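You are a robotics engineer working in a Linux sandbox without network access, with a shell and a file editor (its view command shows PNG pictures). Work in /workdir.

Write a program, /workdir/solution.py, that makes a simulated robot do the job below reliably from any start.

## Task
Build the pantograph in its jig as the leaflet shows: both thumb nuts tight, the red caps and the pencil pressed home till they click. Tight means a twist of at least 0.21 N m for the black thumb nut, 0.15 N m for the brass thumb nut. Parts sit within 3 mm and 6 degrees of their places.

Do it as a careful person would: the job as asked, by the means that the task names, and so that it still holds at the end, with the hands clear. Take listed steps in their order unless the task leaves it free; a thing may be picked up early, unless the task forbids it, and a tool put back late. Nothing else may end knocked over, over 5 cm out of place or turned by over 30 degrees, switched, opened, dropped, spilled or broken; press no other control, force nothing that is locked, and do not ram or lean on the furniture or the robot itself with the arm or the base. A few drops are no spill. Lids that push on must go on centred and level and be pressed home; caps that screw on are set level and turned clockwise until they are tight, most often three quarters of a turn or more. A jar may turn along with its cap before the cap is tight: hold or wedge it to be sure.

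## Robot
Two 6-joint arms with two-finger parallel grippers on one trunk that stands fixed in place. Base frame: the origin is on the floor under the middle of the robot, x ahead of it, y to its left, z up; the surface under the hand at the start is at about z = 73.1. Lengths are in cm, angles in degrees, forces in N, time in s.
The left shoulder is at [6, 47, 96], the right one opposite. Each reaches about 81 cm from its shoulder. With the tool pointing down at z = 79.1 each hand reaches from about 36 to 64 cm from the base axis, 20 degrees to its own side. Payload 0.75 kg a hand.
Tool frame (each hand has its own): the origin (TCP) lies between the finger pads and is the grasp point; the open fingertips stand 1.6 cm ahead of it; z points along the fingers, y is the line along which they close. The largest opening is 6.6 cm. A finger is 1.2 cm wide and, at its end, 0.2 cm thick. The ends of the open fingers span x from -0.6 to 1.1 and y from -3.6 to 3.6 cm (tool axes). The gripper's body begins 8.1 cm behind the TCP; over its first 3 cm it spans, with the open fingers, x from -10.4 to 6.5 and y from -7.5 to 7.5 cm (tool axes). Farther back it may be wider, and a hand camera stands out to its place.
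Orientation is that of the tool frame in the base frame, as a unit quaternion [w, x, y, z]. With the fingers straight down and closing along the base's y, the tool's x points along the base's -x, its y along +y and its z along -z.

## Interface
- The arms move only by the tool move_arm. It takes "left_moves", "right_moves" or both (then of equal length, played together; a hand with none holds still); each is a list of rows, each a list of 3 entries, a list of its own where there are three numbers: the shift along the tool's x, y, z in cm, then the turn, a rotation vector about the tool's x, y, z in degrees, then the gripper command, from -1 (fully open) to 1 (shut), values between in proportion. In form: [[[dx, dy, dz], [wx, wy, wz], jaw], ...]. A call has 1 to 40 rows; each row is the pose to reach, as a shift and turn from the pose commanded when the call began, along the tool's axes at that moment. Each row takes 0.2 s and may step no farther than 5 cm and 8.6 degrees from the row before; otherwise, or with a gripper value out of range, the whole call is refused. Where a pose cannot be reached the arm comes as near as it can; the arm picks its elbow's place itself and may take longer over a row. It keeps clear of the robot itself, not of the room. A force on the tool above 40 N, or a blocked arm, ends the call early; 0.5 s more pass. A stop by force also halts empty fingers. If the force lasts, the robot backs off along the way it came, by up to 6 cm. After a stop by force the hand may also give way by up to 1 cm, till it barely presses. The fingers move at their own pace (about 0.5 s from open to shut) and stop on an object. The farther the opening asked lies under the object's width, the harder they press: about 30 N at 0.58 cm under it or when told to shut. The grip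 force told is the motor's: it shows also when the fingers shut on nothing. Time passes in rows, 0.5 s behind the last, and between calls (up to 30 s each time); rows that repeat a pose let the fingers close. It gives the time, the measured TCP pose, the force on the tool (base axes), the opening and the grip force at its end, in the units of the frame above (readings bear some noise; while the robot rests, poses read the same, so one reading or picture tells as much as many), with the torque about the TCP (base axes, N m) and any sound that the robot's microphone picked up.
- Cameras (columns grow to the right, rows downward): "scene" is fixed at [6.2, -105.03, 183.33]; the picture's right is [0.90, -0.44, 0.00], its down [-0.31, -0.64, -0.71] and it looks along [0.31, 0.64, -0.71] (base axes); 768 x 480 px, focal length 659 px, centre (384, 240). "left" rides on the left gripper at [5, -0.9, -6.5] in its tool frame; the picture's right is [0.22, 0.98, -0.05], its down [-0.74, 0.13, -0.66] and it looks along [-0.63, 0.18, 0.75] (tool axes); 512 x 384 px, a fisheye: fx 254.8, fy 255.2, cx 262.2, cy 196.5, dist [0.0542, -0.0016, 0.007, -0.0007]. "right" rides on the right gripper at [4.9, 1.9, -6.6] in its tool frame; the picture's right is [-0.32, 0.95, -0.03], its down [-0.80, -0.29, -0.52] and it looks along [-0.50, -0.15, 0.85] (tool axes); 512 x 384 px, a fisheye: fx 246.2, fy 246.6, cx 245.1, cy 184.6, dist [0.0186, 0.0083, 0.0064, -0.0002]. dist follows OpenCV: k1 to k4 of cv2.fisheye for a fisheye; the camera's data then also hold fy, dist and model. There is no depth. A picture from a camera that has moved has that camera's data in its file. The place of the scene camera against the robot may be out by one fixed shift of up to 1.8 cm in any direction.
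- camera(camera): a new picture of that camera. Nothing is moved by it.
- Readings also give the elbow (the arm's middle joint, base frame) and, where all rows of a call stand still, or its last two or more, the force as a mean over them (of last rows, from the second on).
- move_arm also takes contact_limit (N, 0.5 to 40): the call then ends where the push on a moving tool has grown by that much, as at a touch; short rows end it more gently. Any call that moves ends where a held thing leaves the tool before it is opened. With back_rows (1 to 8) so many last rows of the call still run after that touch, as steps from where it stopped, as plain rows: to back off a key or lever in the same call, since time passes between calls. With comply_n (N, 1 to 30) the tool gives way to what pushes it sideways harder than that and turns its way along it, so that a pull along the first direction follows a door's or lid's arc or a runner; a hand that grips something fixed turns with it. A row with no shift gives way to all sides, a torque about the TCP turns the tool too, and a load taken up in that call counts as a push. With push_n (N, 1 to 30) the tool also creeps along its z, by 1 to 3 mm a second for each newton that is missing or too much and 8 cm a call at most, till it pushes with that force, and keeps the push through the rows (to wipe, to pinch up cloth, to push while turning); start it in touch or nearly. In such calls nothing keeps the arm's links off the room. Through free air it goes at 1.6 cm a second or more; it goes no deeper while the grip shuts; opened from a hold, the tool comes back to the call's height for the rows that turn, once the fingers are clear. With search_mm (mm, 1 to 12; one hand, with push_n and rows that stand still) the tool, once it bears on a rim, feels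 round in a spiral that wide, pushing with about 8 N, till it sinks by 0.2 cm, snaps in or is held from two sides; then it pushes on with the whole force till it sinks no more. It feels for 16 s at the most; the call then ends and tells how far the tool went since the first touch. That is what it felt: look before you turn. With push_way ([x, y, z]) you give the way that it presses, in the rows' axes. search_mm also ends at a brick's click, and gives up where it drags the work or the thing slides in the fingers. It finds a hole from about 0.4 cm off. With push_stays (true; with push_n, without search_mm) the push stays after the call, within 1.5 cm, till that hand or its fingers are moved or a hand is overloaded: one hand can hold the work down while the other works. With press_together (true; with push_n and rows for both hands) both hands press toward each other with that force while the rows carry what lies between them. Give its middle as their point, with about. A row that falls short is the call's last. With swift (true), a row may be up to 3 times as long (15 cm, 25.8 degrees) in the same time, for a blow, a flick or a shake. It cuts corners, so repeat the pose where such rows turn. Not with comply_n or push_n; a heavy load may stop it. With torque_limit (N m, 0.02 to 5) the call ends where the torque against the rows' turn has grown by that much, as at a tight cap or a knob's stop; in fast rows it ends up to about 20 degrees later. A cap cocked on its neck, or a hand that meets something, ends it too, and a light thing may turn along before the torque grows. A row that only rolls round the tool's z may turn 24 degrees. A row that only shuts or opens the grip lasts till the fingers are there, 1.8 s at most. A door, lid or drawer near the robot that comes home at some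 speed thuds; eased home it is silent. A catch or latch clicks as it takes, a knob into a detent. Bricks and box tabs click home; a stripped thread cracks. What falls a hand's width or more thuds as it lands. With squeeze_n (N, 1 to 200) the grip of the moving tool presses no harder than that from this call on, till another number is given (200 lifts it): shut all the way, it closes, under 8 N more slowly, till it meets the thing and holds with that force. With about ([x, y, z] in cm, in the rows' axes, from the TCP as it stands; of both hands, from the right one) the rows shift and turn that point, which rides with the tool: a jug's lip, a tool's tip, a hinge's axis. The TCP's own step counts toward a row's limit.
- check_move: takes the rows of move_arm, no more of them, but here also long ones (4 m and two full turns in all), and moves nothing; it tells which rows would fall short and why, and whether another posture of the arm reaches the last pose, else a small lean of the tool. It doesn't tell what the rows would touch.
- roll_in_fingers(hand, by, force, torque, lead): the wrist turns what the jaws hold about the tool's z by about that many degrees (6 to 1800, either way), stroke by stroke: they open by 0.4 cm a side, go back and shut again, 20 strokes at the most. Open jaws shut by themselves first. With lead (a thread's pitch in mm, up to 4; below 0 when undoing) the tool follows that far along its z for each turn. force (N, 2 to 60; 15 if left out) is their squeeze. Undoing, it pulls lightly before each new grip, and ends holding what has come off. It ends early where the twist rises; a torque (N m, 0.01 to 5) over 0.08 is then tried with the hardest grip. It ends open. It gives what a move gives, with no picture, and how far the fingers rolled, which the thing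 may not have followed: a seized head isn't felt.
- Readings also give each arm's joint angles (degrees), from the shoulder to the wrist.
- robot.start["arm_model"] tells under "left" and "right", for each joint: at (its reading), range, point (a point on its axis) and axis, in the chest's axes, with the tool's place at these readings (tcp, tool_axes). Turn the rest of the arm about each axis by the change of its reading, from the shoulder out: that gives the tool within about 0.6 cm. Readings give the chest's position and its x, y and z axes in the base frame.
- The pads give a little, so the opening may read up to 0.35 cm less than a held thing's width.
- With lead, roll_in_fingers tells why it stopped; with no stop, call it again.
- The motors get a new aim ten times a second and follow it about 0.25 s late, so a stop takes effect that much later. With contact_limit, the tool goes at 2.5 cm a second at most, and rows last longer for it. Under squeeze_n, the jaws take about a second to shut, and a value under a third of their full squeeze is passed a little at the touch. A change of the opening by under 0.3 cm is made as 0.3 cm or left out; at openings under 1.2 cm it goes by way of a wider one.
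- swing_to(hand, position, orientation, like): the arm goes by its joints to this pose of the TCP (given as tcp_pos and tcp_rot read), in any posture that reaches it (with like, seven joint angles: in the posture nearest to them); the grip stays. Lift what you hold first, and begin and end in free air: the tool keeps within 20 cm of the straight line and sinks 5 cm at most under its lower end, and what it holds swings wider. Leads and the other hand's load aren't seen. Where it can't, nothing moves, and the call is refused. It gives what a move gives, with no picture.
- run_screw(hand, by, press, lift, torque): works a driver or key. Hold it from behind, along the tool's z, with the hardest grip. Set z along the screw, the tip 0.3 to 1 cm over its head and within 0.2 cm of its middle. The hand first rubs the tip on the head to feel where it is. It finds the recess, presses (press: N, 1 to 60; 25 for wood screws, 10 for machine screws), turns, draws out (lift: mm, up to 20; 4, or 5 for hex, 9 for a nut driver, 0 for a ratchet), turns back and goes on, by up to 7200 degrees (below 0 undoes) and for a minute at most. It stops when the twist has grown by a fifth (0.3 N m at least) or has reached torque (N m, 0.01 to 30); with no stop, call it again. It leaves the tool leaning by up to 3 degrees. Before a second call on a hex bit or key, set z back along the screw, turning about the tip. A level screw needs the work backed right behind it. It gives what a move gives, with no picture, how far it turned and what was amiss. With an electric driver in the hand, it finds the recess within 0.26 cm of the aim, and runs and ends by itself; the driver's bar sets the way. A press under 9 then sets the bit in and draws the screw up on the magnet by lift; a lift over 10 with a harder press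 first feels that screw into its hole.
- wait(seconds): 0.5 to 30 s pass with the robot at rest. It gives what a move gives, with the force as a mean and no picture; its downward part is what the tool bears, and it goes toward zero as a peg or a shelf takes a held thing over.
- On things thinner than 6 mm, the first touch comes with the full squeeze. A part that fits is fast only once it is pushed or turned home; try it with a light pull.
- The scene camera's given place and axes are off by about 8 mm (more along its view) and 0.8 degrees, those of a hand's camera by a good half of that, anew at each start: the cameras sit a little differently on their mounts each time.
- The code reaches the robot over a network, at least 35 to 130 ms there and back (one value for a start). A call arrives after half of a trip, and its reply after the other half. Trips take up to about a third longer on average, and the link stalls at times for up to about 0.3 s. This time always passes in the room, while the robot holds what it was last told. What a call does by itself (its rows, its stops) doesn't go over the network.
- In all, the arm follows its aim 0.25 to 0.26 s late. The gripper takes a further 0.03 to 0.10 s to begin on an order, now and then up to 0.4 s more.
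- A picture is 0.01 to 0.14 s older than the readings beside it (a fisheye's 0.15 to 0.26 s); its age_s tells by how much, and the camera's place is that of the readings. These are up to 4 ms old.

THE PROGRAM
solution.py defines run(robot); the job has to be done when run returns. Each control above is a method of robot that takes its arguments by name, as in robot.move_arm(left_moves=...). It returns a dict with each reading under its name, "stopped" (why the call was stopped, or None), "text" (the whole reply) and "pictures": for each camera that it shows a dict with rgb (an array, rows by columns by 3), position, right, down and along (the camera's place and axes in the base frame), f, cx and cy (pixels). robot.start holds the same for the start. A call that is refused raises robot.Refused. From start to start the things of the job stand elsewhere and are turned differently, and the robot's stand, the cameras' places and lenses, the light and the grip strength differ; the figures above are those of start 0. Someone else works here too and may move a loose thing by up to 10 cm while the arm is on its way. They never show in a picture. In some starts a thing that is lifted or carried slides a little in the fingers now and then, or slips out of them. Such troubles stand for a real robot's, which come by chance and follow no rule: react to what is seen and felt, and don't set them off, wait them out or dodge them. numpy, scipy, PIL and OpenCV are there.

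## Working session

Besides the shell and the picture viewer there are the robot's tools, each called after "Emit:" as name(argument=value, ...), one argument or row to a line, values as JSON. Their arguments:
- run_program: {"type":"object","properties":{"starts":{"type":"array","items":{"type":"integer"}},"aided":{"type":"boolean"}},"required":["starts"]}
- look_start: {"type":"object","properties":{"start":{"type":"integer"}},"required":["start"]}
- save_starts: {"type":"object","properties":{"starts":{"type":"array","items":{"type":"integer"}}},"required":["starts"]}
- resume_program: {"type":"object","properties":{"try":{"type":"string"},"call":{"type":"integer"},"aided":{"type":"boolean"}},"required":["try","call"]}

Start 0 reads:
clock: 0.0
left_tcp_pos: [28.6, -4.58, 94.82]
left_tcp_rot: [-0.004, 0.0, 1.0, 0.009]
left_force: [-1.7, 3.2, -1.8]
left_ft_torque: [-0.11, -0.05, 0.04]
left_grip_width: 6.59
left_grasp_force: 0.0
left_joint angles: [66.4, 50.8, 0.0, 30.7, 0.0, 99.6, 66.3]
left_elbow: [16.81, 22.29, 110.4]
right_tcp_pos: [33.16, -48.3, 103.7]
right_tcp_rot: [-0.005, -0.002, 1.0, 0.001]
right_force: [-0.3, 0.3, 0.3]
right_ft_torque: [-0.02, -0.02, 0.0]
right_grip_width: 6.59
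right_grasp_force: 0.1
right_joint angles: [-2.8, -15.8, 0.0, 111.2, 0.1, 85.3, -3.0]
right_elbow: [3.51, -46.9, 126.48]
chest position: [-0.01, -0.0, 96.01]
chest axes: [[1.0, 0.0, 0.0], [0.0, 1.0, 0.0], [0.0, 0.0, 1.0]]
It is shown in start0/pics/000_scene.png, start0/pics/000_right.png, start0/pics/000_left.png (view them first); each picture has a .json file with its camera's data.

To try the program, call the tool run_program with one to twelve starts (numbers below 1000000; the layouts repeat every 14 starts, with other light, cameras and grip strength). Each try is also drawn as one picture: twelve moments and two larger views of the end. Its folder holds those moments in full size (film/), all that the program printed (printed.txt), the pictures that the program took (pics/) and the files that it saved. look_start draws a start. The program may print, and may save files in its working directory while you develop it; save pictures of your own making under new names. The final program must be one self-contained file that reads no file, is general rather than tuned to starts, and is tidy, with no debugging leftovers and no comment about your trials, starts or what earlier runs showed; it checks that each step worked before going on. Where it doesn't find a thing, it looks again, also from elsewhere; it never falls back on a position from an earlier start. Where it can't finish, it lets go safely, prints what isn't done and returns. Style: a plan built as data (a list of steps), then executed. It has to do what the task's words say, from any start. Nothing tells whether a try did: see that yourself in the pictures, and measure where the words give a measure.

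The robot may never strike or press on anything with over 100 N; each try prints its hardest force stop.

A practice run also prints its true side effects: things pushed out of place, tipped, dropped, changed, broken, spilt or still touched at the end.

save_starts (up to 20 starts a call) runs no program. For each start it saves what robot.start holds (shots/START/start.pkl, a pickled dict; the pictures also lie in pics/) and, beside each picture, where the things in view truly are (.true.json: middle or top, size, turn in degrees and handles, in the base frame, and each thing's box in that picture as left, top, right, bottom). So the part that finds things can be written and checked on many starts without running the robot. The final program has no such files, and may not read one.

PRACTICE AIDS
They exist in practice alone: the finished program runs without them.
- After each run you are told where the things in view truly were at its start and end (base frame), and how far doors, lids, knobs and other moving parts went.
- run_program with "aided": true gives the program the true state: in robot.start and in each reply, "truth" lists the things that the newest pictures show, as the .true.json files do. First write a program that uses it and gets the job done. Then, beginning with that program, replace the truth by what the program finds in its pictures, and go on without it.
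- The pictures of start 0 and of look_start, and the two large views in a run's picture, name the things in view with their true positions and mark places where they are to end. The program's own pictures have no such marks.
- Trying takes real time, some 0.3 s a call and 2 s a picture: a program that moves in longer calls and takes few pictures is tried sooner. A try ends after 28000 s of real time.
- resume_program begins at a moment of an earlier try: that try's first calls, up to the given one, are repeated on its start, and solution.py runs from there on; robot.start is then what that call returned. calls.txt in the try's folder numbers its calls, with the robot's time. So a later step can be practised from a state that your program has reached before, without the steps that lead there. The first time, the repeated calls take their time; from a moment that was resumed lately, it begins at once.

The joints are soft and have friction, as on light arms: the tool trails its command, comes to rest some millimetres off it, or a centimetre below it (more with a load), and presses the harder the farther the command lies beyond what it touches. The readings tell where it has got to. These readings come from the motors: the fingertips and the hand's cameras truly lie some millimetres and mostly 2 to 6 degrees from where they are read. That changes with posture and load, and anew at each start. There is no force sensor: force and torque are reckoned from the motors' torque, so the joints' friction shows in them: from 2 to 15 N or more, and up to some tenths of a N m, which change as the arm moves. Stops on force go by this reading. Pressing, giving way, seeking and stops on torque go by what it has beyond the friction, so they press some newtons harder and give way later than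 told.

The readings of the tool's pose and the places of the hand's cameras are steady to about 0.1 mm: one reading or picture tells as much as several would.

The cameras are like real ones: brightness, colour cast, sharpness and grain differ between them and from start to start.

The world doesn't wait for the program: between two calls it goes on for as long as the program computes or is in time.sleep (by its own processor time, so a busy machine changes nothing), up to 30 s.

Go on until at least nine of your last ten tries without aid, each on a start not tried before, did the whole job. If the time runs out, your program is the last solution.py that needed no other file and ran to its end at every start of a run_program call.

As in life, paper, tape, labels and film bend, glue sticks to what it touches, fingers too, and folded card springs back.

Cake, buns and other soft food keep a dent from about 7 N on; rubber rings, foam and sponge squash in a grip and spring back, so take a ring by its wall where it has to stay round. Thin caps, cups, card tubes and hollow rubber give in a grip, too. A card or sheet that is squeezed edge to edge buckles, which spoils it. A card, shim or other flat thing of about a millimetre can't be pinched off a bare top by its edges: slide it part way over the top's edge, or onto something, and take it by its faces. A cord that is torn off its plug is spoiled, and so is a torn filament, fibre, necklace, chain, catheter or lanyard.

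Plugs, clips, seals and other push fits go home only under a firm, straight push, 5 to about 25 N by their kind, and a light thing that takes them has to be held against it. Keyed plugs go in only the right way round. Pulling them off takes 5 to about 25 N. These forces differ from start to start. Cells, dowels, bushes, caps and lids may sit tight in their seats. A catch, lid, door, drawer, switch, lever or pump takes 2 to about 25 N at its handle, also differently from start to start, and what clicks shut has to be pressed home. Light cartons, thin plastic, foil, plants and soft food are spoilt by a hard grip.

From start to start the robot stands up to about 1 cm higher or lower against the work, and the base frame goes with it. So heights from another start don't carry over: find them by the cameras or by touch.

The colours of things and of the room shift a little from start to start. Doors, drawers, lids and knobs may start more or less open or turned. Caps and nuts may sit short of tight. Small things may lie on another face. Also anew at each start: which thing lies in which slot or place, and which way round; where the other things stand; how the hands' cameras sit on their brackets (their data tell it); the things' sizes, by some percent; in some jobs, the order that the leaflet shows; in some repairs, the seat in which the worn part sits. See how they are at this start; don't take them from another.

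```bash
cd /workdir; ls -laR . | head -50; cat start0/pics/*.json; nproc; free -g; python3 -V
```

```text
.:
total 16
drwxr-xr-x  4 agent agent 4096 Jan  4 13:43 .
drwxr-xr-x 22 root  root  4096 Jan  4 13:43 ..
drwxr-xr-x  2 agent agent 4096 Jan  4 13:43 pics
drwxr-xr-x  3 agent agent 4096 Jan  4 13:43 start0

./pics:
total 8
drwxr-xr-x 2 agent agent 4096 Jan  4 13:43 .
drwxr-xr-x 4 agent agent 4096 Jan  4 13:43 ..

./start0:
total 12
drwxr-xr-x 3 agent agent 4096 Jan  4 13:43 .
drwxr-xr-x 4 agent agent 4096 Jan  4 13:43 ..
drwxr-xr-x 2 agent agent 4096 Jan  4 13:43 pics

./start0/pics:
total 1112
drwxr-xr-x 2 agent agent   4096 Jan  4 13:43 .
drwxr-xr-x 3 agent agent   4096 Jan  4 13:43 ..
-rw-r--r-- 1 agent agent    272 Jan  1  1970 000_left.json
-rw-r--r-- 1 agent agent 293223 Jan  1  1970 000_left.png
-rw-r--r-- 1 agent agent    272 Jan  1  1970 000_right.json
-rw-r--r-- 1 agent agent 296953 Jan  1  1970 000_right.png
-rw-r--r-- 1 agent agent    196 Jan  1  1970 000_scene.json
-rw-r--r-- 1 agent agent 520763 Jan  1  1970 000_scene.png
{"position": [23.67, -5.65, 101.35], "right": [-0.2153, 0.9739, 0.0721], "down": [0.7473, 0.1167, 0.6542], "along": [0.6287, 0.1946, -0.7528], "f": 254.8, "cx": 262.2, "cy": 196.5, "fy": 255.2, "dist": [0.0542, -0.0016, 0.007, -0.0007], "model": "fisheye", "age_s": 0.246}{"position": [28.32, -46.38, 110.32], "right": [0.3195, 0.9472, 0.0259], "down": [0.8081, -0.2866, 0.5148], "along": [0.495, -0.1436, -0.857], "f": 246.2, "cx": 245.1, "cy": 184.6, "fy": 246.6, "dist": [0.0186, 0.0083, 0.0064, -0.0002], "model": "fisheye", "age_s": 0.251}{"position": [6.2, -105.03, 183.33], "right": [0.8994, -0.4372, 0.0], "down": [-0.3093, -0.6364, -0.7066], "along": [0.3089, 0.6355, -0.7076], "f": 659.4, "cx": 384.0, "cy": 240.0, "age_s": 0.027}2
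               total        used        free      shared  buff/cache   available
Mem:               3           0           3           0           0           3
Swap:              0           0           0
Python 3.13.15
```

View /workdir/start0/pics/000_scene.png

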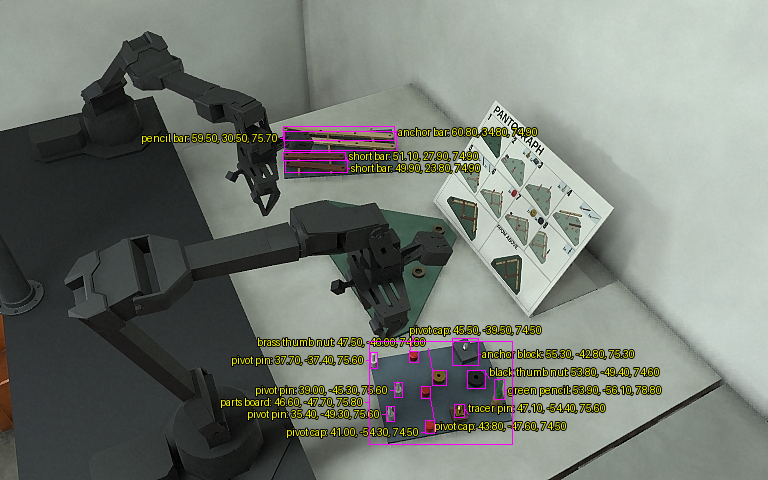

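View /workdir/start0/pics/000_right.png

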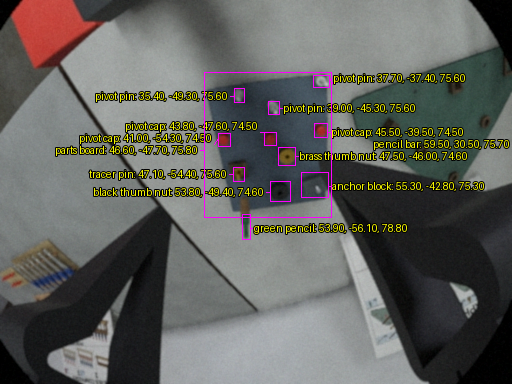

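View /workdir/start0/pics/000_left.png

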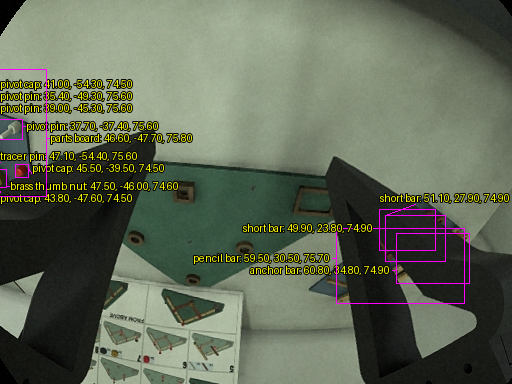

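Emit:
save_starts(
  starts=[0,1,2,3,4,5,6,7,8,9,10,11,12,13],
)

```text
shots/0: start.pkl, pics/000_scene.true.json, pics/000_right.true.json, pics/000_left.true.json
shots/1: start.pkl, pics/000_scene.true.json, pics/000_right.true.json, pics/000_left.true.json
shots/2: start.pkl, pics/000_scene.true.json, pics/000_right.true.json, pics/000_left.true.json
shots/3: start.pkl, pics/000_scene.true.json, pics/000_right.true.json, pics/000_left.true.json
shots/4: start.pkl, pics/000_scene.true.json, pics/000_right.true.json, pics/000_left.true.json
shots/5: start.pkl, pics/000_scene.true.json, pics/000_right.true.json, pics/000_left.true.json
shots/6: start.pkl, pics/000_scene.true.json, pics/000_right.true.json, pics/000_left.true.json
shots/7: start.pkl, pics/000_scene.true.json, pics/000_right.true.json, pics/000_left.true.json
shots/8: start.pkl, pics/000_scene.true.json, pics/000_right.true.json, pics/000_left.true.json
shots/9: start.pkl, pics/000_scene.true.json, pics/000_right.true.json, pics/000_left.true.json
shots/10: start.pkl, pics/000_scene.true.json, pics/000_right.true.json, pics/000_left.true.json
shots/11: start.pkl, pics/000_scene.true.json, pics/000_right.true.json, pics/000_left.true.json
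shots/12: start.pkl, pics/000_scene.true.json, pics/000_right.true.json, pics/000_left.true.json
shots/13: start.pkl, pics/000_scene.true.json, pics/000_right.true.json, pics/000_left.true.json
```

Emit:
look_start(
  start=1,
)

```text
clock: 0.0
left_tcp_pos: [29.05, 1.0, 106.71]
left_tcp_rot: [-0.005, 0.0, 1.0, 0.008]
left_force: [-1.8, 1.9, -1.0]
left_ft_torque: [-0.1, -0.04, -0.03]
left_grip_width: 6.61
left_grasp_force: 0.0
left_joint angles: [63.4, 41.7, 0.0, 24.2, 0.1, 115.1, 63.4]
left_elbow: [16.88, 25.19, 114.4]
right_tcp_pos: [41.9, -34.97, 97.16]
right_tcp_rot: [-0.005, -0.001, 1.0, -0.002]
right_force: [0.0, 0.1, 0.6]
right_ft_torque: [-0.01, 0.03, -0.03]
right_grip_width: 6.61
right_grasp_force: 0.0
right_joint angles: [18.6, 6.3, 0.0, 99.2, -0.1, 75.2, 18.4]
right_elbow: [14.71, -44.12, 125.22]
chest position: [0.01, 0.0, 96.0]
chest axes: [[1.0, 0.0, 0.0], [0.0, 1.0, 0.0], [0.0, 0.0, 1.0]]
pictures: runs/002_start1/pics/000_scene.png, runs/002_start1/pics/000_right.png, runs/002_start1/pics/000_left.png
```

```bash
cd /workdir; ls shots/0 shots/0/pics; cat shots/0/pics/000_scene.true.json; echo; python3 -c "
import pickle
d=pickle.load(open('shots/0/start.pkl','rb'))
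for k,v in d.items():
    if k=='pictures':
        for c,p in v.items(): print(c,{a:(b.shape if a=='rgb' else b) for a,b in p.items()})
    else: print(k,repr(v))
"; pip list 2>/dev/null
```

```text
shots/0:
pics
start.pkl

shots/0/pics:
000_left.json
000_left.png
000_left.true.json
000_right.json
000_right.png
000_right.true.json
000_scene.json
000_scene.png
000_scene.true.json
{"time_s": 0.0, "things": [{"name": "anchor block", "centre": [55.3, -42.8, 75.3], "size": [4.7, 3.4, 3.1], "yaw": 87.0, "tilt": 0, "foot_top_z": [73.8, 76.9], "box": [452, 338, 478, 365]}, {"name": "tracer pin", "centre": [47.1, -54.4, 75.6], "size": [1.5, 1.5, 3.6], "yaw": -104.0, "tilt": 0, "foot_top_z": [73.8, 77.4], "box": [454, 404, 464, 417]}, {"name": "pivot pin", "centre": [37.7, -37.4, 75.6], "size": [1.4, 1.4, 3.8], "yaw": 173.0, "tilt": 0, "foot_top_z": [73.8, 77.5], "box": [370, 352, 377, 368]}, {"name": "pivot pin", "centre": [39.0, -45.3, 75.6], "size": [1.4, 1.4, 3.8], "yaw": -62.0, "tilt": 0, "foot_top_z": [73.8, 77.5], "box": [394, 382, 402, 397]}, {"name": "pivot pin", "centre": [35.4, -49.3, 75.6], "size": [1.4, 1.4, 3.8], "yaw": -35.0, "tilt": 0, "foot_top_z": [73.8, 77.5], "box": [386, 406, 394, 421]}, {"name": "anchor bar", "centre": [60.8, 34.8, 74.9], "size": [30.9, 2.0, 0.6], "yaw": -32.0, "tilt": 0, "foot_top_z": [74.6, 75.2], "box": [283, 126, 394, 140]}, {"name": "pencil bar", "centre": [59.5, 30.5, 75.7], "size": [30.9, 2.0, 2.1], "yaw": 147.0, "tilt": 0, "foot_top_z": [74.6, 76.7], "box": [284, 131, 396, 150]}, {"name": "short bar", "centre": [51.1, 27.9, 74.9], "size": [16.5, 2.0, 0.6], "yaw": 152.0, "tilt": 0, "foot_top_z": [74.6, 75.2], "box": [283, 152, 345, 160]}, {"name": "short bar", "centre": [49.9, 23.8, 74.9], "size": [16.5, 2.0, 0.6], "yaw": 147.0, "tilt":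 0, "foot_top_z": [74.6, 75.2], "box": [285, 160, 347, 172]}, {"name": "black thumb nut", "centre": [53.8, -49.4, 74.6], "size": [3.3, 3.3, 1.6], "yaw": 120.0, "tilt": 0, "foot_top_z": [73.8, 75.4], "box": [467, 370, 485, 388]}, {"name": "brass thumb nut", "centre": [47.5, -46.0, 74.6], "size": [2.6, 2.6, 1.6], "yaw": 23.0, "tilt": 0, "foot_top_z": [73.8, 75.4], "box": [432, 370, 446, 385]}, {"name": "pivot cap", "centre": [45.5, -39.5, 74.5], "size": [1.7, 1.7, 1.5], "yaw": -75.0, "tilt": 0, "foot_top_z": [73.8, 75.3], "box": [409, 351, 418, 362]}, {"name": "pivot cap", "centre": [43.8, -47.6, 74.5], "size": [1.7, 1.7, 1.5], "yaw": -125.0, "tilt": 0, "foot_top_z": [73.8, 75.3], "box": [421, 386, 430, 398]}, {"name": "pivot cap", "centre": [41.0, -54.3, 74.5], "size": [1.7, 1.7, 1.5], "yaw": -140.0, "tilt": 0, "foot_top_z": [73.8, 75.3], "box": [425, 420, 434, 433]}, {"name": "green pencil", "centre": [53.9, -56.1, 78.8], "size": [1.3, 1.3, 9.0], "yaw": 166.0, "tilt": 0, "foot_top_z": [74.2, 83.3], "box": [494, 379, 504, 399]}, {"name": "parts board", "centre": [46.6, -47.7, 75.8], "size": [18.2, 23.5, 5.4], "yaw": -104.0, "tilt": 0, "foot_top_z": [73.1, 78.5], "box": [369, 341, 512, 444]}]}
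stopped None
text 'clock: 0.0\nleft_tcp_pos: [28.6, -4.58, 94.82]\nleft_tcp_rot: [-0.004, 0.0, 1.0, 0.009]\nleft_force: [-1.7, 3.2, -1.8]\nleft_ft_torque: [-0.11, -0.05, 0.04]\nleft_grip_width: 6.59\nleft_grasp_force: 0.0\nleft_joint angles: [66.4, 50.8, 0.0, 30.7, 0.0, 99.6, 66.3]\nleft_elbow: [16.81, 22.29, 110.4]\nright_tcp_pos: [33.16, -48.3, 103.7]\nright_tcp_rot: [-0.005, -0.002, 1.0, 0.001]\nright_force: [-0.3, 0.3, 0.3]\nright_ft_torque: [-0.02, -0.02, 0.0]\nright_grip_width: 6.59\nright_grasp_force: 0.1\nright_joint angles: [-2.8, -15.8, 0.0, 111.2, 0.1, 85.3, -3.0]\nright_elbow: [3.51, -46.9, 126.48]\nchest position: [-0.01, -0.0, 96.01]\nchest axes: [[1.0, 0.0, 0.0], [0.0, 1.0, 0.0], [0.0, 0.0, 1.0]]'
clock 0.0
left_tcp_pos [28.6, -4.58, 94.82]
left_tcp_rot [-0.004, 0.0, 1.0, 0.009]
left_force [-1.7, 3.2, -1.8]
left_ft_torque [-0.11, -0.05, 0.04]
left_grip_width 6.59
left_grasp_force 0.0
left_joint angles [66.4, 50.8, 0.0, 30.7, 0.0, 99.6, 66.3]
left_elbow [16.81, 22.29, 110.4]
right_tcp_pos [33.16, -48.3, 103.7]
right_tcp_rot [-0.005, -0.002, 1.0, 0.001]
right_force [-0.3, 0.3, 0.3]
right_ft_torque [-0.02, -0.02, 0.0]
right_grip_width 6.59
right_grasp_force 0.1
right_joint angles [-2.8, -15.8, 0.0, 111.2, 0.1, 85.3, -3.0]
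right_elbow [3.51, -46.9, 126.48]
chest position [-0.01, -0.0, 96.01]
chest axes [[1.0, 0.0, 0.0], [0.0, 1.0, 0.0], [0.0, 0.0, 1.0]]
scene {'position': array([   6.2 , -105.03,  183.33]), 'right': array([ 0.8994, -0.4372,  0.    ]), 'down': array([-0.3093, -0.6364, -0.7066]), 'along': array([ 0.3089,  0.6355, -0.7076]), 'f': 659.4, 'cx': 384.0, 'cy': 240.0, 'age_s': 0.027, 'rgb': (480, 768, 3)}
right {'position': array([ 28.32, -46.38, 110.32]), 'right': array([0.3195, 0.9472, 0.0259]), 'down': array([ 0.8081, -0.2866,  0.5148]), 'along': array([ 0.495 , -0.1436, -0.857 ]), 'f': 246.2, 'cx': 245.1, 'cy': 184.6, 'fy': 246.6, 'dist': array([ 0.0186,  0.0083,  0.0064, -0.0002]), 'model': 'fisheye', 'age_s': 0.251, 'rgb': (384, 512, 3)}
left {'position': array([ 23.67,  -5.65, 101.35]), 'right': array([-0.2153,  0.9739,  0.0721]), 'down': array([0.7473, 0.1167, 0.6542]), 'along': array([ 0.6287,  0.1946, -0.7528]), 'f': 254.8, 'cx': 262.2, 'cy': 196.5, 'fy': 255.2, 'dist': array([ 0.0542, -0.0016,  0.007 , -0.0007]), 'model': 'fisheye', 'age_s': 0.246, 'rgb': (384, 512, 3)}
arm_model {'left': {'at': [66.36, 50.77, 0.0, 30.73, -0.01, 99.56, 66.27], 'range': [[-175.0, 175.0], [-104.0, 70.0], [0.0, 0.0], [2.0, 178.0], [-175.0, 175.0], [-105.0, 126.0], [-175.0, 175.0]], 'point': [[6.0, 47.0, -4.8], [6.0, 47.0, 0.0], [6.0, 47.0, 0.0], [16.83, 22.26, 14.36], [24.76, 4.14, 17.32], [28.73, -4.92, 18.8], [28.65, -4.74, 8.32]], 'axis': [[0.0, 0.0, -1.0], [0.9161, 0.401, 0.0], [0.0, 0.0, 0.0], [0.9161, 0.401, 0.0], [-0.3966, 0.906, -0.1478], [0.9161, 0.401, 0.0002], [0.0073, -0.017, 0.9998]], 'slides': [False, False, False, False, False, False, False], 'tcp': [28.59, -4.58, -1.18], 'tool_axes': [[-1.0, 0.0008, 0.0065], [0.0009, 0.9999, 0.017], [-0.0065, 0.017, -0.9998]]}, 'right': {'at':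 [-2.79, -15.84, 0.0, 111.21, 0.05, 85.29, -3.02], 'range': [[-175.0, 175.0], [-104.0, 70.0], [0.0, 0.0], [2.0, 178.0], [-175.0, 175.0], [-105.0, 126.0], [-175.0, 175.0]], 'point': [[6.0, -47.0, -4.81], [6.0, -47.0, 0.0], [6.0, -47.0, 0.0], [3.54, -46.88, 30.49], [23.43, -47.85, 28.61], [33.38, -48.33, 27.68], [33.26, -48.32, 17.2]], 'axis': [[0.0, 0.0, 1.0], [0.0486, 0.9988, 0.0], [0.0, 0.0, 0.0], [0.0486, 0.9988, 0.0], [0.9944, -0.0484, -0.0936], [0.0487, 0.9988, 0.0009], [-0.0114, 0.0015, -0.9999]], 'slides': [False, False, False, False, False, False, False], 'tcp': [33.16, -48.3, 7.7], 'tool_axes': [[-0.9999, -0.0031, 0.0106], [-0.0031, 1.0, 0.0015], [-0.0106, 0.0015, -0.9999]]}}
```

View /workdir/runs/002_start1/pics/000_scene.png

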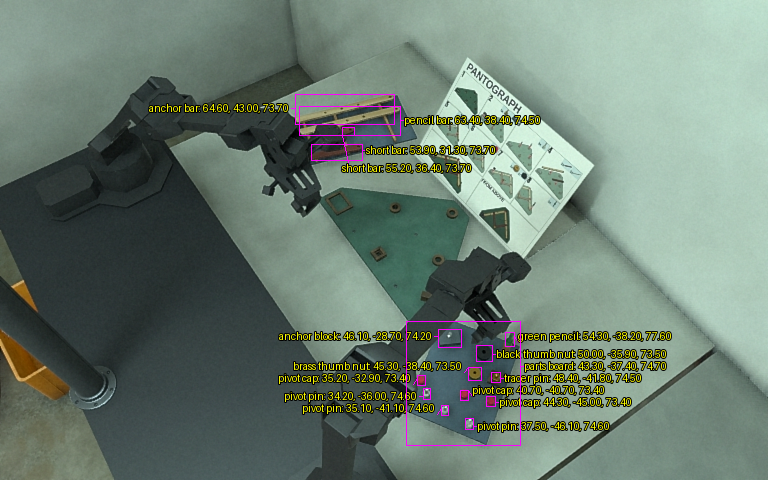

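```bash
cd /workdir; mkdir -p tmp; python3 -c "
import cv2,numpy as np, scipy; print(cv2.__version__, np.__version__, scipy.__version__)
for k,rng in enumerate([range(0,6),range(6,12),range(12,14)]):
    ims=[]
    for i in rng:
        im=cv2.imread(f'shots/{i}/pics/000_scene.png'); cv2.putText(im,str(i),(10,30),0,1,(0,0,255),2); ims.append(im)
    rows=[np.hstack(ims[j:j+2]) for j in range(0,len(ims),2)]
    cv2.imwrite(f'tmp/m{k}.png',np.vstack(rows))
"; which gcc g++ cc; python3 -c "import torch" ; python3 -c "import matplotlib"; python3 -c "import numba"; python3 -c "import sklearn"
```

```text
4.12.0 2.3.5 1.16.1which: no gcc in (/usr/local/sbin:/usr/local/bin:/usr/sbin:/usr/bin:/sbin:/bin)
which: no g++ in (/usr/local/sbin:/usr/local/bin:/usr/sbin:/usr/bin:/sbin:/bin)
which: no cc in (/usr/local/sbin:/usr/local/bin:/usr/sbin:/usr/bin:/sbin:/bin)
Traceback (most recent call last):
  File "<string>", line 1, in <module>
    import torch
ModuleNotFoundError: No module named 'torch'
Traceback (most recent call last):
  File "<string>", line 1, in <module>
    import matplotlib
ModuleNotFoundError: No module named 'matplotlib'
Traceback (most recent call last):
  File "<string>", line 1, in <module>
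    import numba
ModuleNotFoundError: No module named 'numba'
Traceback (most recent call last):
  File "<string>", line 1, in <module>
    import sklearn
ModuleNotFoundError: No module named 'sklearn'
```

View /workdir/tmp/m0.png

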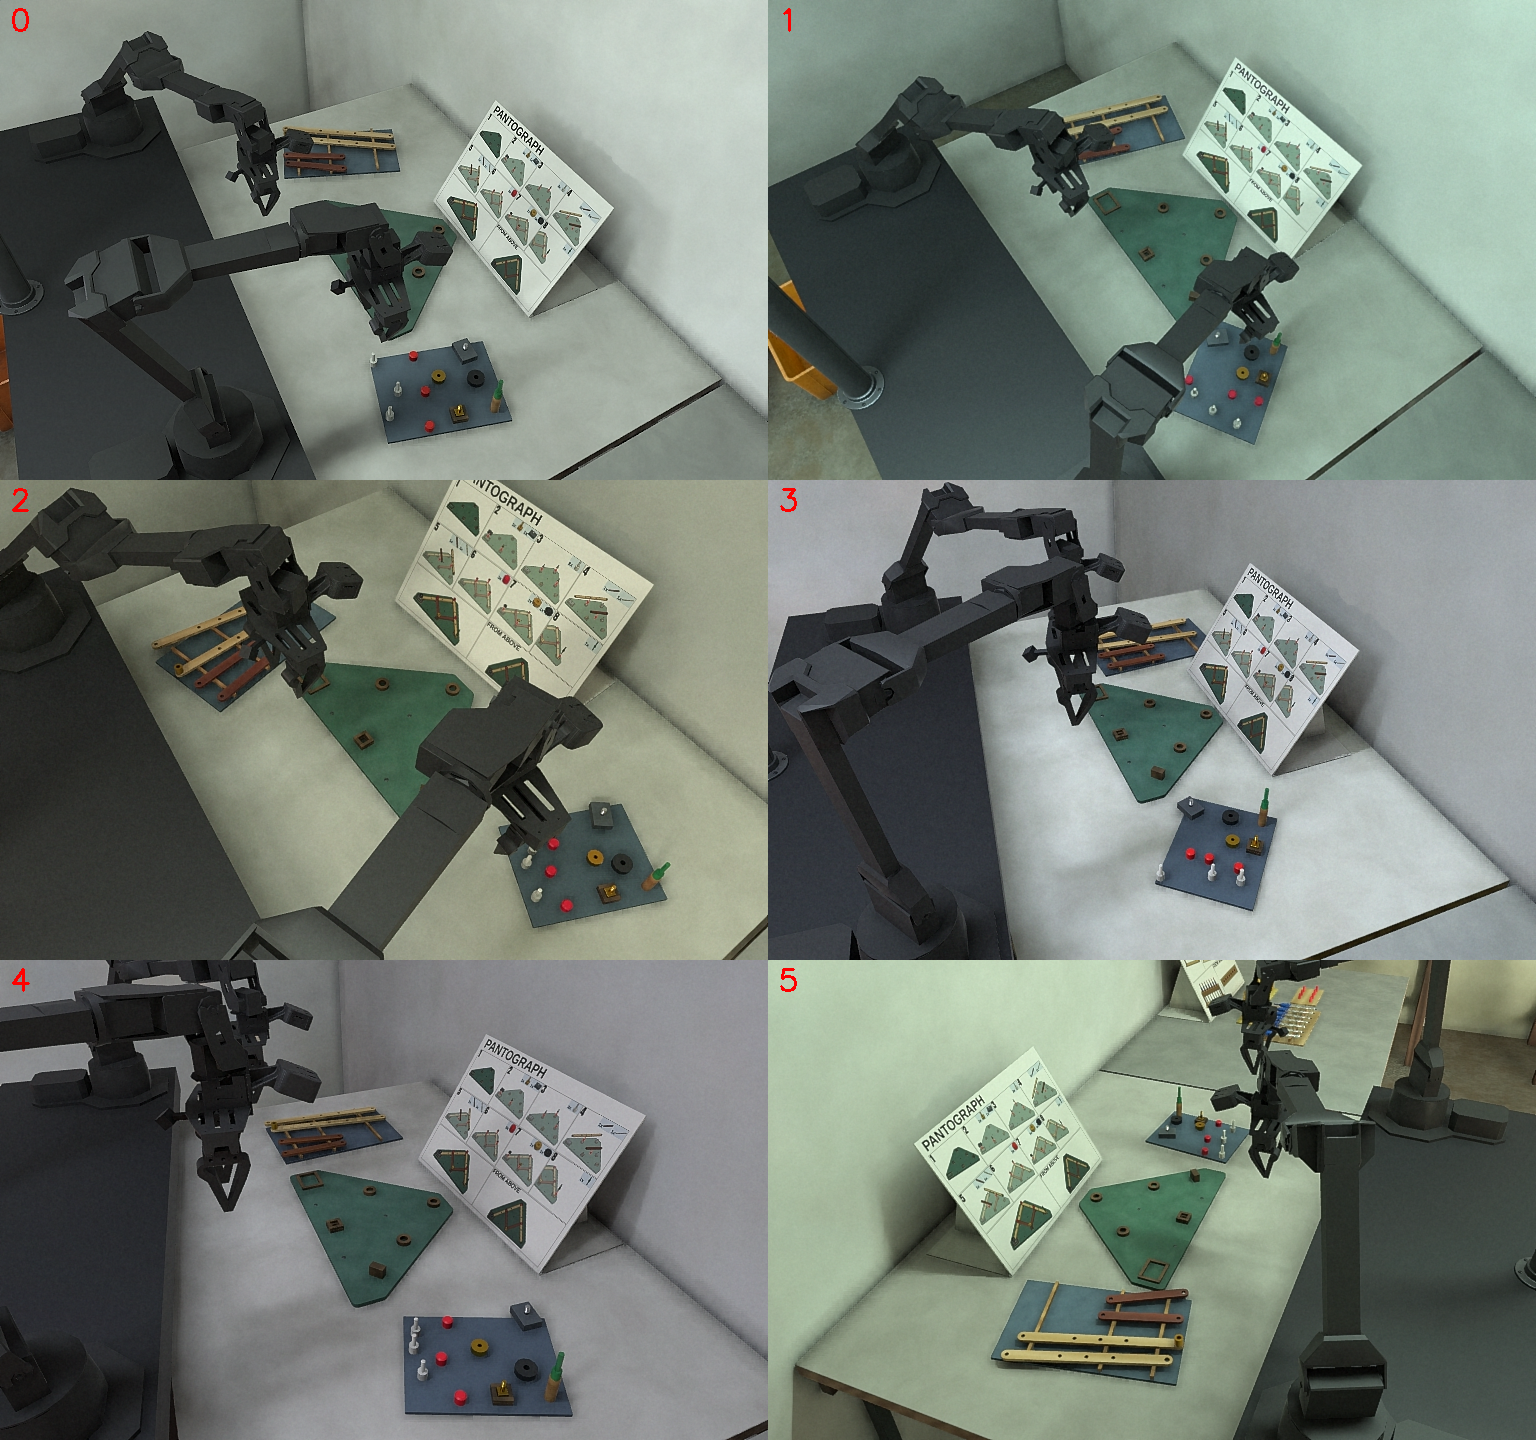

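View /workdir/tmp/m1.png

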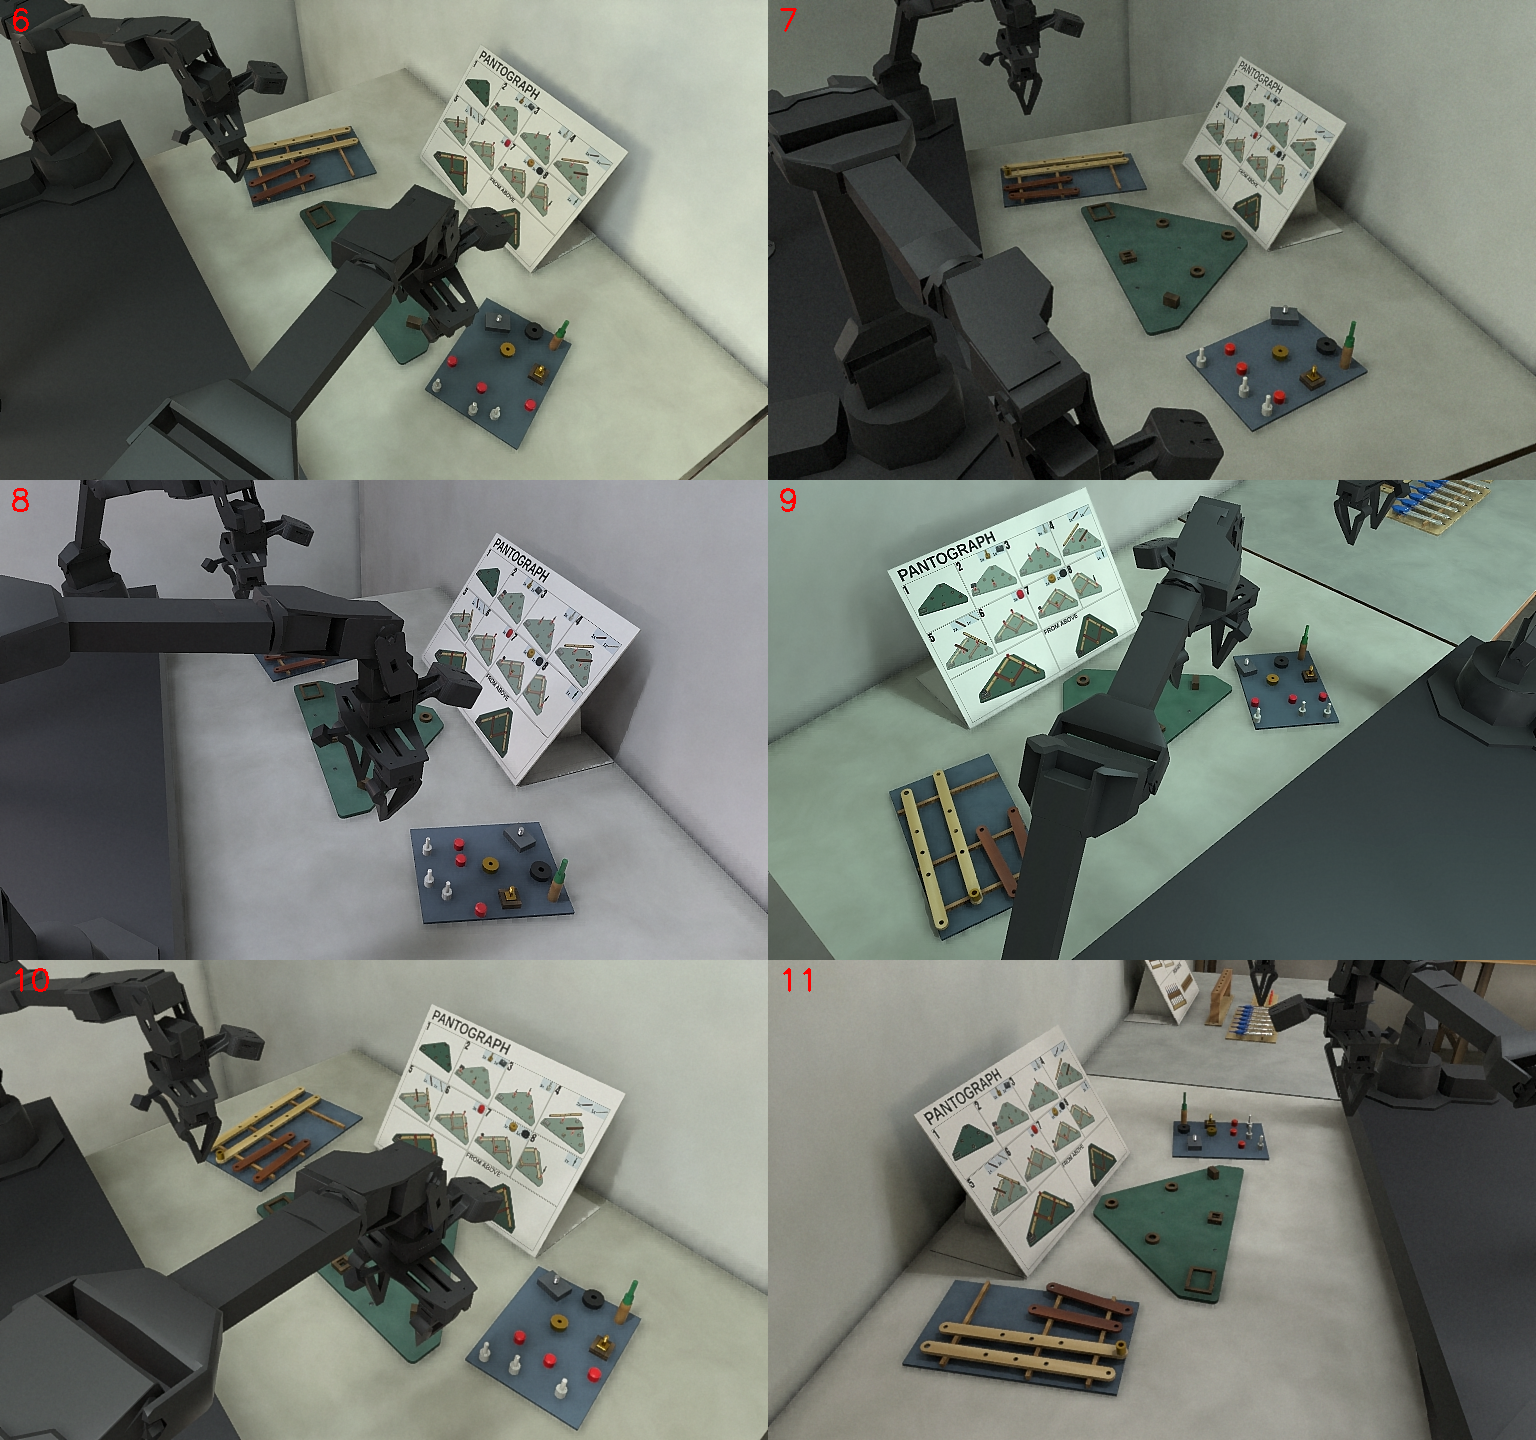

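```bash
cd /workdir; python3 -c "
import json,glob,pickle
for i in range(14):
    T={}
    for c in ['scene','left','right']:
        for t in json.load(open(f'shots/{i}/pics/000_{c}.true.json'))['things']:
            T[(t['name'],tuple(t.get('centre',[0])))]=t
    d=pickle.load(open(f'shots/{i}/start.pkl','rb'))
    print('==',i,d['left_tcp_pos'],d['right_tcp_pos'],d['pictures']['scene']['position'],d['pictures']['scene']['f'])
    for k in sorted(T):
        t=T[k]
        if i<2 or t['name'] in('anchor bar','pencil bar','short bar','parts board') or t['name'] not in ('anchor block','tracer pin','pivot pin','black thumb nut','brass thumb nut','pivot cap','green pencil'): print('  ',t['name'],t['centre'],t['size'],t['yaw'],t['tilt'],t['foot_top_z'],[k for k in t if k not in ('name','centre','size','yaw','tilt','foot_top_z','box')])
"
python3 -c "
import cv2
im=cv2.imread('/workdir/shots/9/pics/000_scene.png')
import numpy as np
src=np.float32([[120,89],[319,8],[372,143],[200,246]]); dst=np.float32([[0,0],[1400,0],[1400,1000],[0,1000]])
cv2.imwrite('/workdir/tmp/a.png',cv2.warpPerspective(im,cv2.getPerspectiveTransform(src,dst),(1400,1000),flags=cv2.INTER_CUBIC))
"
```

```text
== 0 [28.6, -4.58, 94.82] [33.16, -48.3, 103.7] [   6.2  -105.03  183.33] 659.4
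   anchor bar [60.8, 34.8, 74.9] [30.9, 2.0, 0.6] -32.0 0 [74.6, 75.2] []
   anchor block [55.3, -42.8, 75.3] [4.7, 3.4, 3.1] 87.0 0 [73.8, 76.9] []
   black thumb nut [53.8, -49.4, 74.6] [3.3, 3.3, 1.6] 120.0 0 [73.8, 75.4] []
   brass thumb nut [47.5, -46.0, 74.6] [2.6, 2.6, 1.6] 23.0 0 [73.8, 75.4] []
   green pencil [53.9, -56.1, 78.8] [1.3, 1.3, 9.0] 166.0 0 [74.2, 83.3] []
   parts board [46.6, -47.7, 75.8] [18.2, 23.5, 5.4] -104.0 0 [73.1, 78.5] []
   pencil bar [59.5, 30.5, 75.7] [30.9, 2.0, 2.1] 147.0 0 [74.6, 76.7] []
   pivot cap [41.0, -54.3, 74.5] [1.7, 1.7, 1.5] -140.0 0 [73.8, 75.3] []
   pivot cap [43.8, -47.6, 74.5] [1.7, 1.7, 1.5] -125.0 0 [73.8, 75.3] []
   pivot cap [45.5, -39.5, 74.5] [1.7, 1.7, 1.5] -75.0 0 [73.8, 75.3] []
   pivot pin [35.4, -49.3, 75.6] [1.4, 1.4, 3.8] -35.0 0 [73.8, 77.5] []
   pivot pin [37.7, -37.4, 75.6] [1.4, 1.4, 3.8] 173.0 0 [73.8, 77.5] []
   pivot pin [39.0, -45.3, 75.6] [1.4, 1.4, 3.8] -62.0 0 [73.8, 77.5] []
   short bar [49.9, 23.8, 74.9] [16.5, 2.0, 0.6] 147.0 0 [74.6, 75.2] []
   short bar [51.1, 27.9, 74.9] [16.5, 2.0, 0.6] 152.0 0 [74.6, 75.2] []
   tracer pin [47.1, -54.4, 75.6] [1.5, 1.5, 3.6] -104.0 0 [73.8, 77.4] []
== 1 [29.05, 1.0, 106.71] [41.9, -34.97, 97.16] [  1.78 -66.98 203.12] 635.6
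   anchor bar [64.6, 43.0, 73.7] [30.7, 2.0, 0.6] 163.0 0 [73.4, 74.1] []
   anchor block [46.1, -28.7, 74.2] [4.7, 3.4, 3.1] 151.0 0 [72.7, 75.8] []
   black thumb nut [50.0, -35.9, 73.5] [3.3, 3.3, 1.6] -115.0 0 [72.7, 74.3] []
   brass thumb nut [45.3, -38.4, 73.5] [2.6, 2.6, 1.6] -116.0 0 [72.7, 74.3] []
   green pencil [54.3, -38.2, 77.6] [1.3, 1.3, 9.0] -149.0 0 [73.2, 82.1] []
   parts board [43.3, -37.4, 74.7] [18.1, 23.4, 5.3] -59.0 0 [72.0, 77.4] []
   pencil bar [63.4, 38.4, 74.5] [30.7, 2.0, 2.1] 163.0 0 [73.4, 75.5] []
   pivot cap [35.2, -32.9, 73.4] [1.6, 1.6, 1.5] 64.0 0 [72.7, 74.2] []
   pivot cap [40.7, -40.7, 73.4] [1.6, 1.6, 1.5] 116.0 0 [72.7, 74.2] []
   pivot cap [44.3, -45.0, 73.4] [1.6, 1.6, 1.5] -172.0 0 [72.7, 74.2] []
   pivot pin [34.2, -36.0, 74.6] [1.4, 1.4, 3.8] 84.0 0 [72.7, 76.4] []
   pivot pin [35.1, -41.1, 74.6] [1.4, 1.4, 3.8] 103.0 0 [72.7, 76.4] []
   pivot pin [37.5, -46.1, 74.6] [1.4, 1.4, 3.8] -9.0 0 [72.7, 76.4] []
   short bar [53.9, 31.3, 73.7] [16.4, 2.0, 0.6] 159.0 0 [73.4, 74.1] []
   short bar [55.2, 36.4, 73.7] [16.4, 2.0, 0.6] -10.0 0 [73.4, 74.1] []
   tracer pin [48.4, -41.8, 74.5] [1.5, 1.5, 3.6] 29.0 0 [72.7, 76.3] []
== 2 [35.47, 0.28, 100.2] [42.45, -32.5, 103.65] [ 17.47 -52.66 165.04] 619.7
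   anchor bar [37.9, 40.2, 74.3] [28.4, 1.9, 0.6] 179.0 0 [74.0, 74.6] []
   parts board [64.3, -37.1, 75.0] [16.7, 21.6, 4.9] -111.0 0 [72.5, 77.5] []
   pencil bar [39.0, 33.6, 75.0] [28.4, 1.9, 2.0] -171.0 0 [74.0, 75.9] []
   short bar [34.3, 28.6, 74.3] [15.1, 1.9, 0.6] 15.0 0 [74.0, 74.6] []
   short bar [36.4, 24.0, 74.3] [15.1, 1.9, 0.6] -161.0 0 [74.0, 74.6] []
== 3 [35.28, 3.3, 101.54] [32.21, -26.73, 105.96] [  20.92 -104.38  162.3 ] 659.4
   anchor bar [61.6, 46.6, 74.1] [28.6, 1.9, 0.6] 6.0 0 [73.8, 74.4] []
   parts board [55.3, -31.7, 74.8] [16.9, 21.8, 5.0] -35.0 0 [72.3, 77.3] []
   pencil bar [62.1, 40.4, 74.8] [28.6, 1.9, 2.0] 180.0 0 [73.8, 75.8] []
   short bar [56.0, 36.5, 74.1] [15.3, 1.9, 0.6] 4.0 0 [73.8, 74.4] []
   short bar [57.2, 31.2, 74.1] [15.3, 1.9, 0.6] -176.0 0 [73.8, 74.4] []
== 4 [35.34, 2.29, 99.49] [29.25, -35.45, 104.02] [ 32.88 -92.75 139.47] 557.3
   anchor bar [52.6, 37.8, 74.8] [29.5, 1.9, 0.6] 2.0 0 [74.5, 75.1] []
   parts board [54.1, 30.2, 73.8] [18.8, 29.9, 1.5] -82.0 0 [73.0, 74.5] []
   pencil bar [53.8, 33.3, 75.5] [29.5, 1.9, 2.0] 178.0 0 [74.5, 76.5] []
   short bar [47.8, 26.1, 74.8] [15.7, 1.9, 0.6] 175.0 0 [74.5, 75.1] []
   short bar [47.9, 21.5, 74.8] [15.7, 1.9, 0.6] 6.0 0 [74.5, 75.1] []
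== 5 [28.89, 0.76, 94.32] [40.42, -28.88, 99.59] [  5.32  99.74 161.42] 659.4
   anchor bar [46.7, 41.0, 74.2] [29.2, 1.9, 0.6] 21.0 0 [73.9, 74.5] []
   parts board [56.0, -35.6, 75.0] [17.2, 22.2, 5.1] -93.0 0 [72.5, 77.6] []
   pencil bar [46.4, 36.6, 74.9] [29.2, 1.9, 2.0] -160.0 0 [73.9, 75.9] []
   short bar [42.2, 28.9, 74.2] [15.6, 1.9, 0.6] -160.0 0 [73.9, 74.5] []
   short bar [43.3, 23.6, 74.2] [15.6, 1.9, 0.6] -149.0 0 [73.9, 74.5] []
== 6 [28.52, 5.48, 106.08] [38.92, -31.35, 102.05] [ 15.27 -55.   157.47] 498.0
   anchor bar [52.8, 40.9, 74.0] [30.5, 2.0, 0.6] 165.0 0 [73.7, 74.4] []
   parts board [56.1, -35.0, 75.0] [17.9, 23.2, 5.3] -69.0 0 [72.3, 77.6] []
   pencil bar [51.9, 35.5, 74.8] [30.5, 2.0, 2.1] 166.0 0 [73.7, 75.8] []
   short bar [43.1, 27.1, 74.0] [16.2, 2.0, 0.6] 176.0 0 [73.7, 74.4] []
   short bar [44.6, 32.2, 74.0] [16.2, 2.0, 0.6] 179.0 0 [73.7, 74.4] []
== 7 [29.06, 0.9, 105.03] [20.88, -79.61, 99.13] [  17.31 -107.23  148.42] 659.4
   anchor bar [40.1, 34.7, 74.4] [29.8, 1.9, 0.6] 177.0 0 [74.1, 74.7] []
   parts board [40.4, 27.7, 73.5] [18.0, 32.2, 1.3] -94.0 0 [72.8, 74.1] []
   pencil bar [40.2, 30.9, 75.2] [29.8, 1.9, 2.1] 177.0 0 [74.1, 76.2] []
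   short bar [32.4, 25.5, 74.4] [15.9, 1.9, 0.6] 0.0 0 [74.1, 74.7] []
   short bar [32.9, 20.6, 74.4] [15.9, 1.9, 0.6] -8.0 0 [74.1, 74.7] []
== 8 [35.29, 3.4, 100.36] [42.47, -40.0, 97.14] [ 29.8  -79.05 139.28] 523.3
   anchor bar [51.4, 40.8, 74.4] [27.9, 1.8, 0.6] -175.0 0 [74.1, 74.7] []
   parts board [60.3, -39.3, 75.2] [16.4, 21.2, 4.8] -106.0 0 [72.8, 77.6] []
   pencil bar [52.5, 36.1, 75.1] [27.9, 1.8, 1.9] -171.0 0 [74.1, 76.0] []
   short bar [46.5, 29.6, 74.4] [14.9, 1.8, 0.6] -3.0 0 [74.1, 74.7] []
   short bar [47.5, 24.7, 74.4] [14.9, 1.8, 0.6] -174.0 0 [74.1, 74.7] []
== 9 [28.99, 1.37, 104.85] [33.66, -40.07, 106.4] [-13.84  44.96 158.62] 649.7
   anchor bar [49.7, 36.3, 74.0] [26.7, 1.7, 0.6] 164.0 0 [73.7, 74.3] []
   parts board [38.0, -33.8, 74.5] [15.7, 20.3, 4.6] -125.0 0 [72.2, 76.9] []
   pencil bar [49.8, 30.6, 74.6] [26.7, 1.7, 1.8] 163.0 0 [73.7, 75.6] []
   short bar [41.2, 23.9, 74.0] [14.2, 1.7, 0.6] 161.0 0 [73.7, 74.3] []
   short bar [41.2, 28.6, 74.0] [14.2, 1.7, 0.6] -10.0 0 [73.7, 74.3] []
== 10 [28.92, 1.52, 103.34] [36.66, -35.36, 98.94] [ 12.98 -66.64 150.81] 606.5
   anchor bar [53.8, 41.6, 74.2] [30.8, 2.0, 0.6] 18.0 0 [73.9, 74.5] []
   parts board [65.2, -37.2, 75.1] [18.1, 23.4, 5.3] -73.0 0 [72.4, 77.8] []
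   pencil bar [55.0, 36.5, 75.0] [30.8, 2.0, 2.1] -163.0 0 [73.9, 76.0] []
   short bar [49.7, 29.5, 74.2] [16.4, 2.0, 0.6] 13.0 0 [73.9, 74.5] []
   short bar [51.3, 24.8, 74.2] [16.4, 2.0, 0.6] 19.0 0 [73.9, 74.5] []
== 11 [28.92, 2.01, 103.56] [40.86, -41.59, 104.99] [ 47.44  79.66 137.66] 575.1
   anchor bar [71.9, 31.9, 74.3] [28.1, 1.8, 0.6] 178.0 0 [74.0, 74.6] []
   parts board [46.5, -37.0, 75.0] [16.5, 21.4, 4.9] -85.0 0 [72.5, 77.4] []
   pencil bar [70.8, 28.1, 75.0] [28.1, 1.8, 1.9] 178.0 0 [74.0, 76.0] []
   short bar [64.5, 18.9, 74.3] [15.0, 1.8, 0.6] -15.0 0 [74.0, 74.6] []
   short bar [65.7, 23.2, 74.3] [15.0, 1.8, 0.6] -8.0 0 [74.0, 74.6] []
== 12 [35.41, -0.02, 97.25] [39.66, -33.8, 99.2] [ 30.84 -71.29 157.26] 511.9
   anchor bar [45.3, 41.6, 74.9] [31.1, 2.0, 0.6] 8.0 0 [74.6, 75.3] []
   parts board [58.8, -39.0, 75.9] [18.3, 23.7, 5.4] -95.0 0 [73.2, 78.6] []
   pencil bar [46.3, 37.3, 75.7] [31.1, 2.0, 2.2] -170.0 0 [74.6, 76.8] []
   short bar [39.0, 30.2, 74.9] [16.5, 2.0, 0.6] -163.0 0 [74.6, 75.3] []
   short bar [39.4, 25.1, 74.9] [16.5, 2.0, 0.6] 27.0 0 [74.6, 75.3] []
== 13 [28.97, -0.6, 94.53] [33.02, -38.28, 98.93] [ 19.15  69.35 191.5 ] 556.5
   anchor bar [51.2, 38.3, 74.3] [29.9, 2.0, 0.6] 178.0 0 [74.0, 74.6] []
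   parts board [56.5, -42.3, 75.3] [17.6, 22.8, 5.2] -92.0 0 [72.7, 77.9] []
   pencil bar [50.7, 32.5, 75.0] [29.9, 2.0, 2.1] 176.0 0 [74.0, 76.1] []
   short bar [44.7, 28.6, 74.3] [15.9, 2.0, 0.6] 171.0 0 [74.0, 74.6] []
   short bar [45.0, 23.2, 74.3] [15.9, 2.0, 0.6] -19.0 0 [74.0, 74.6] []
```

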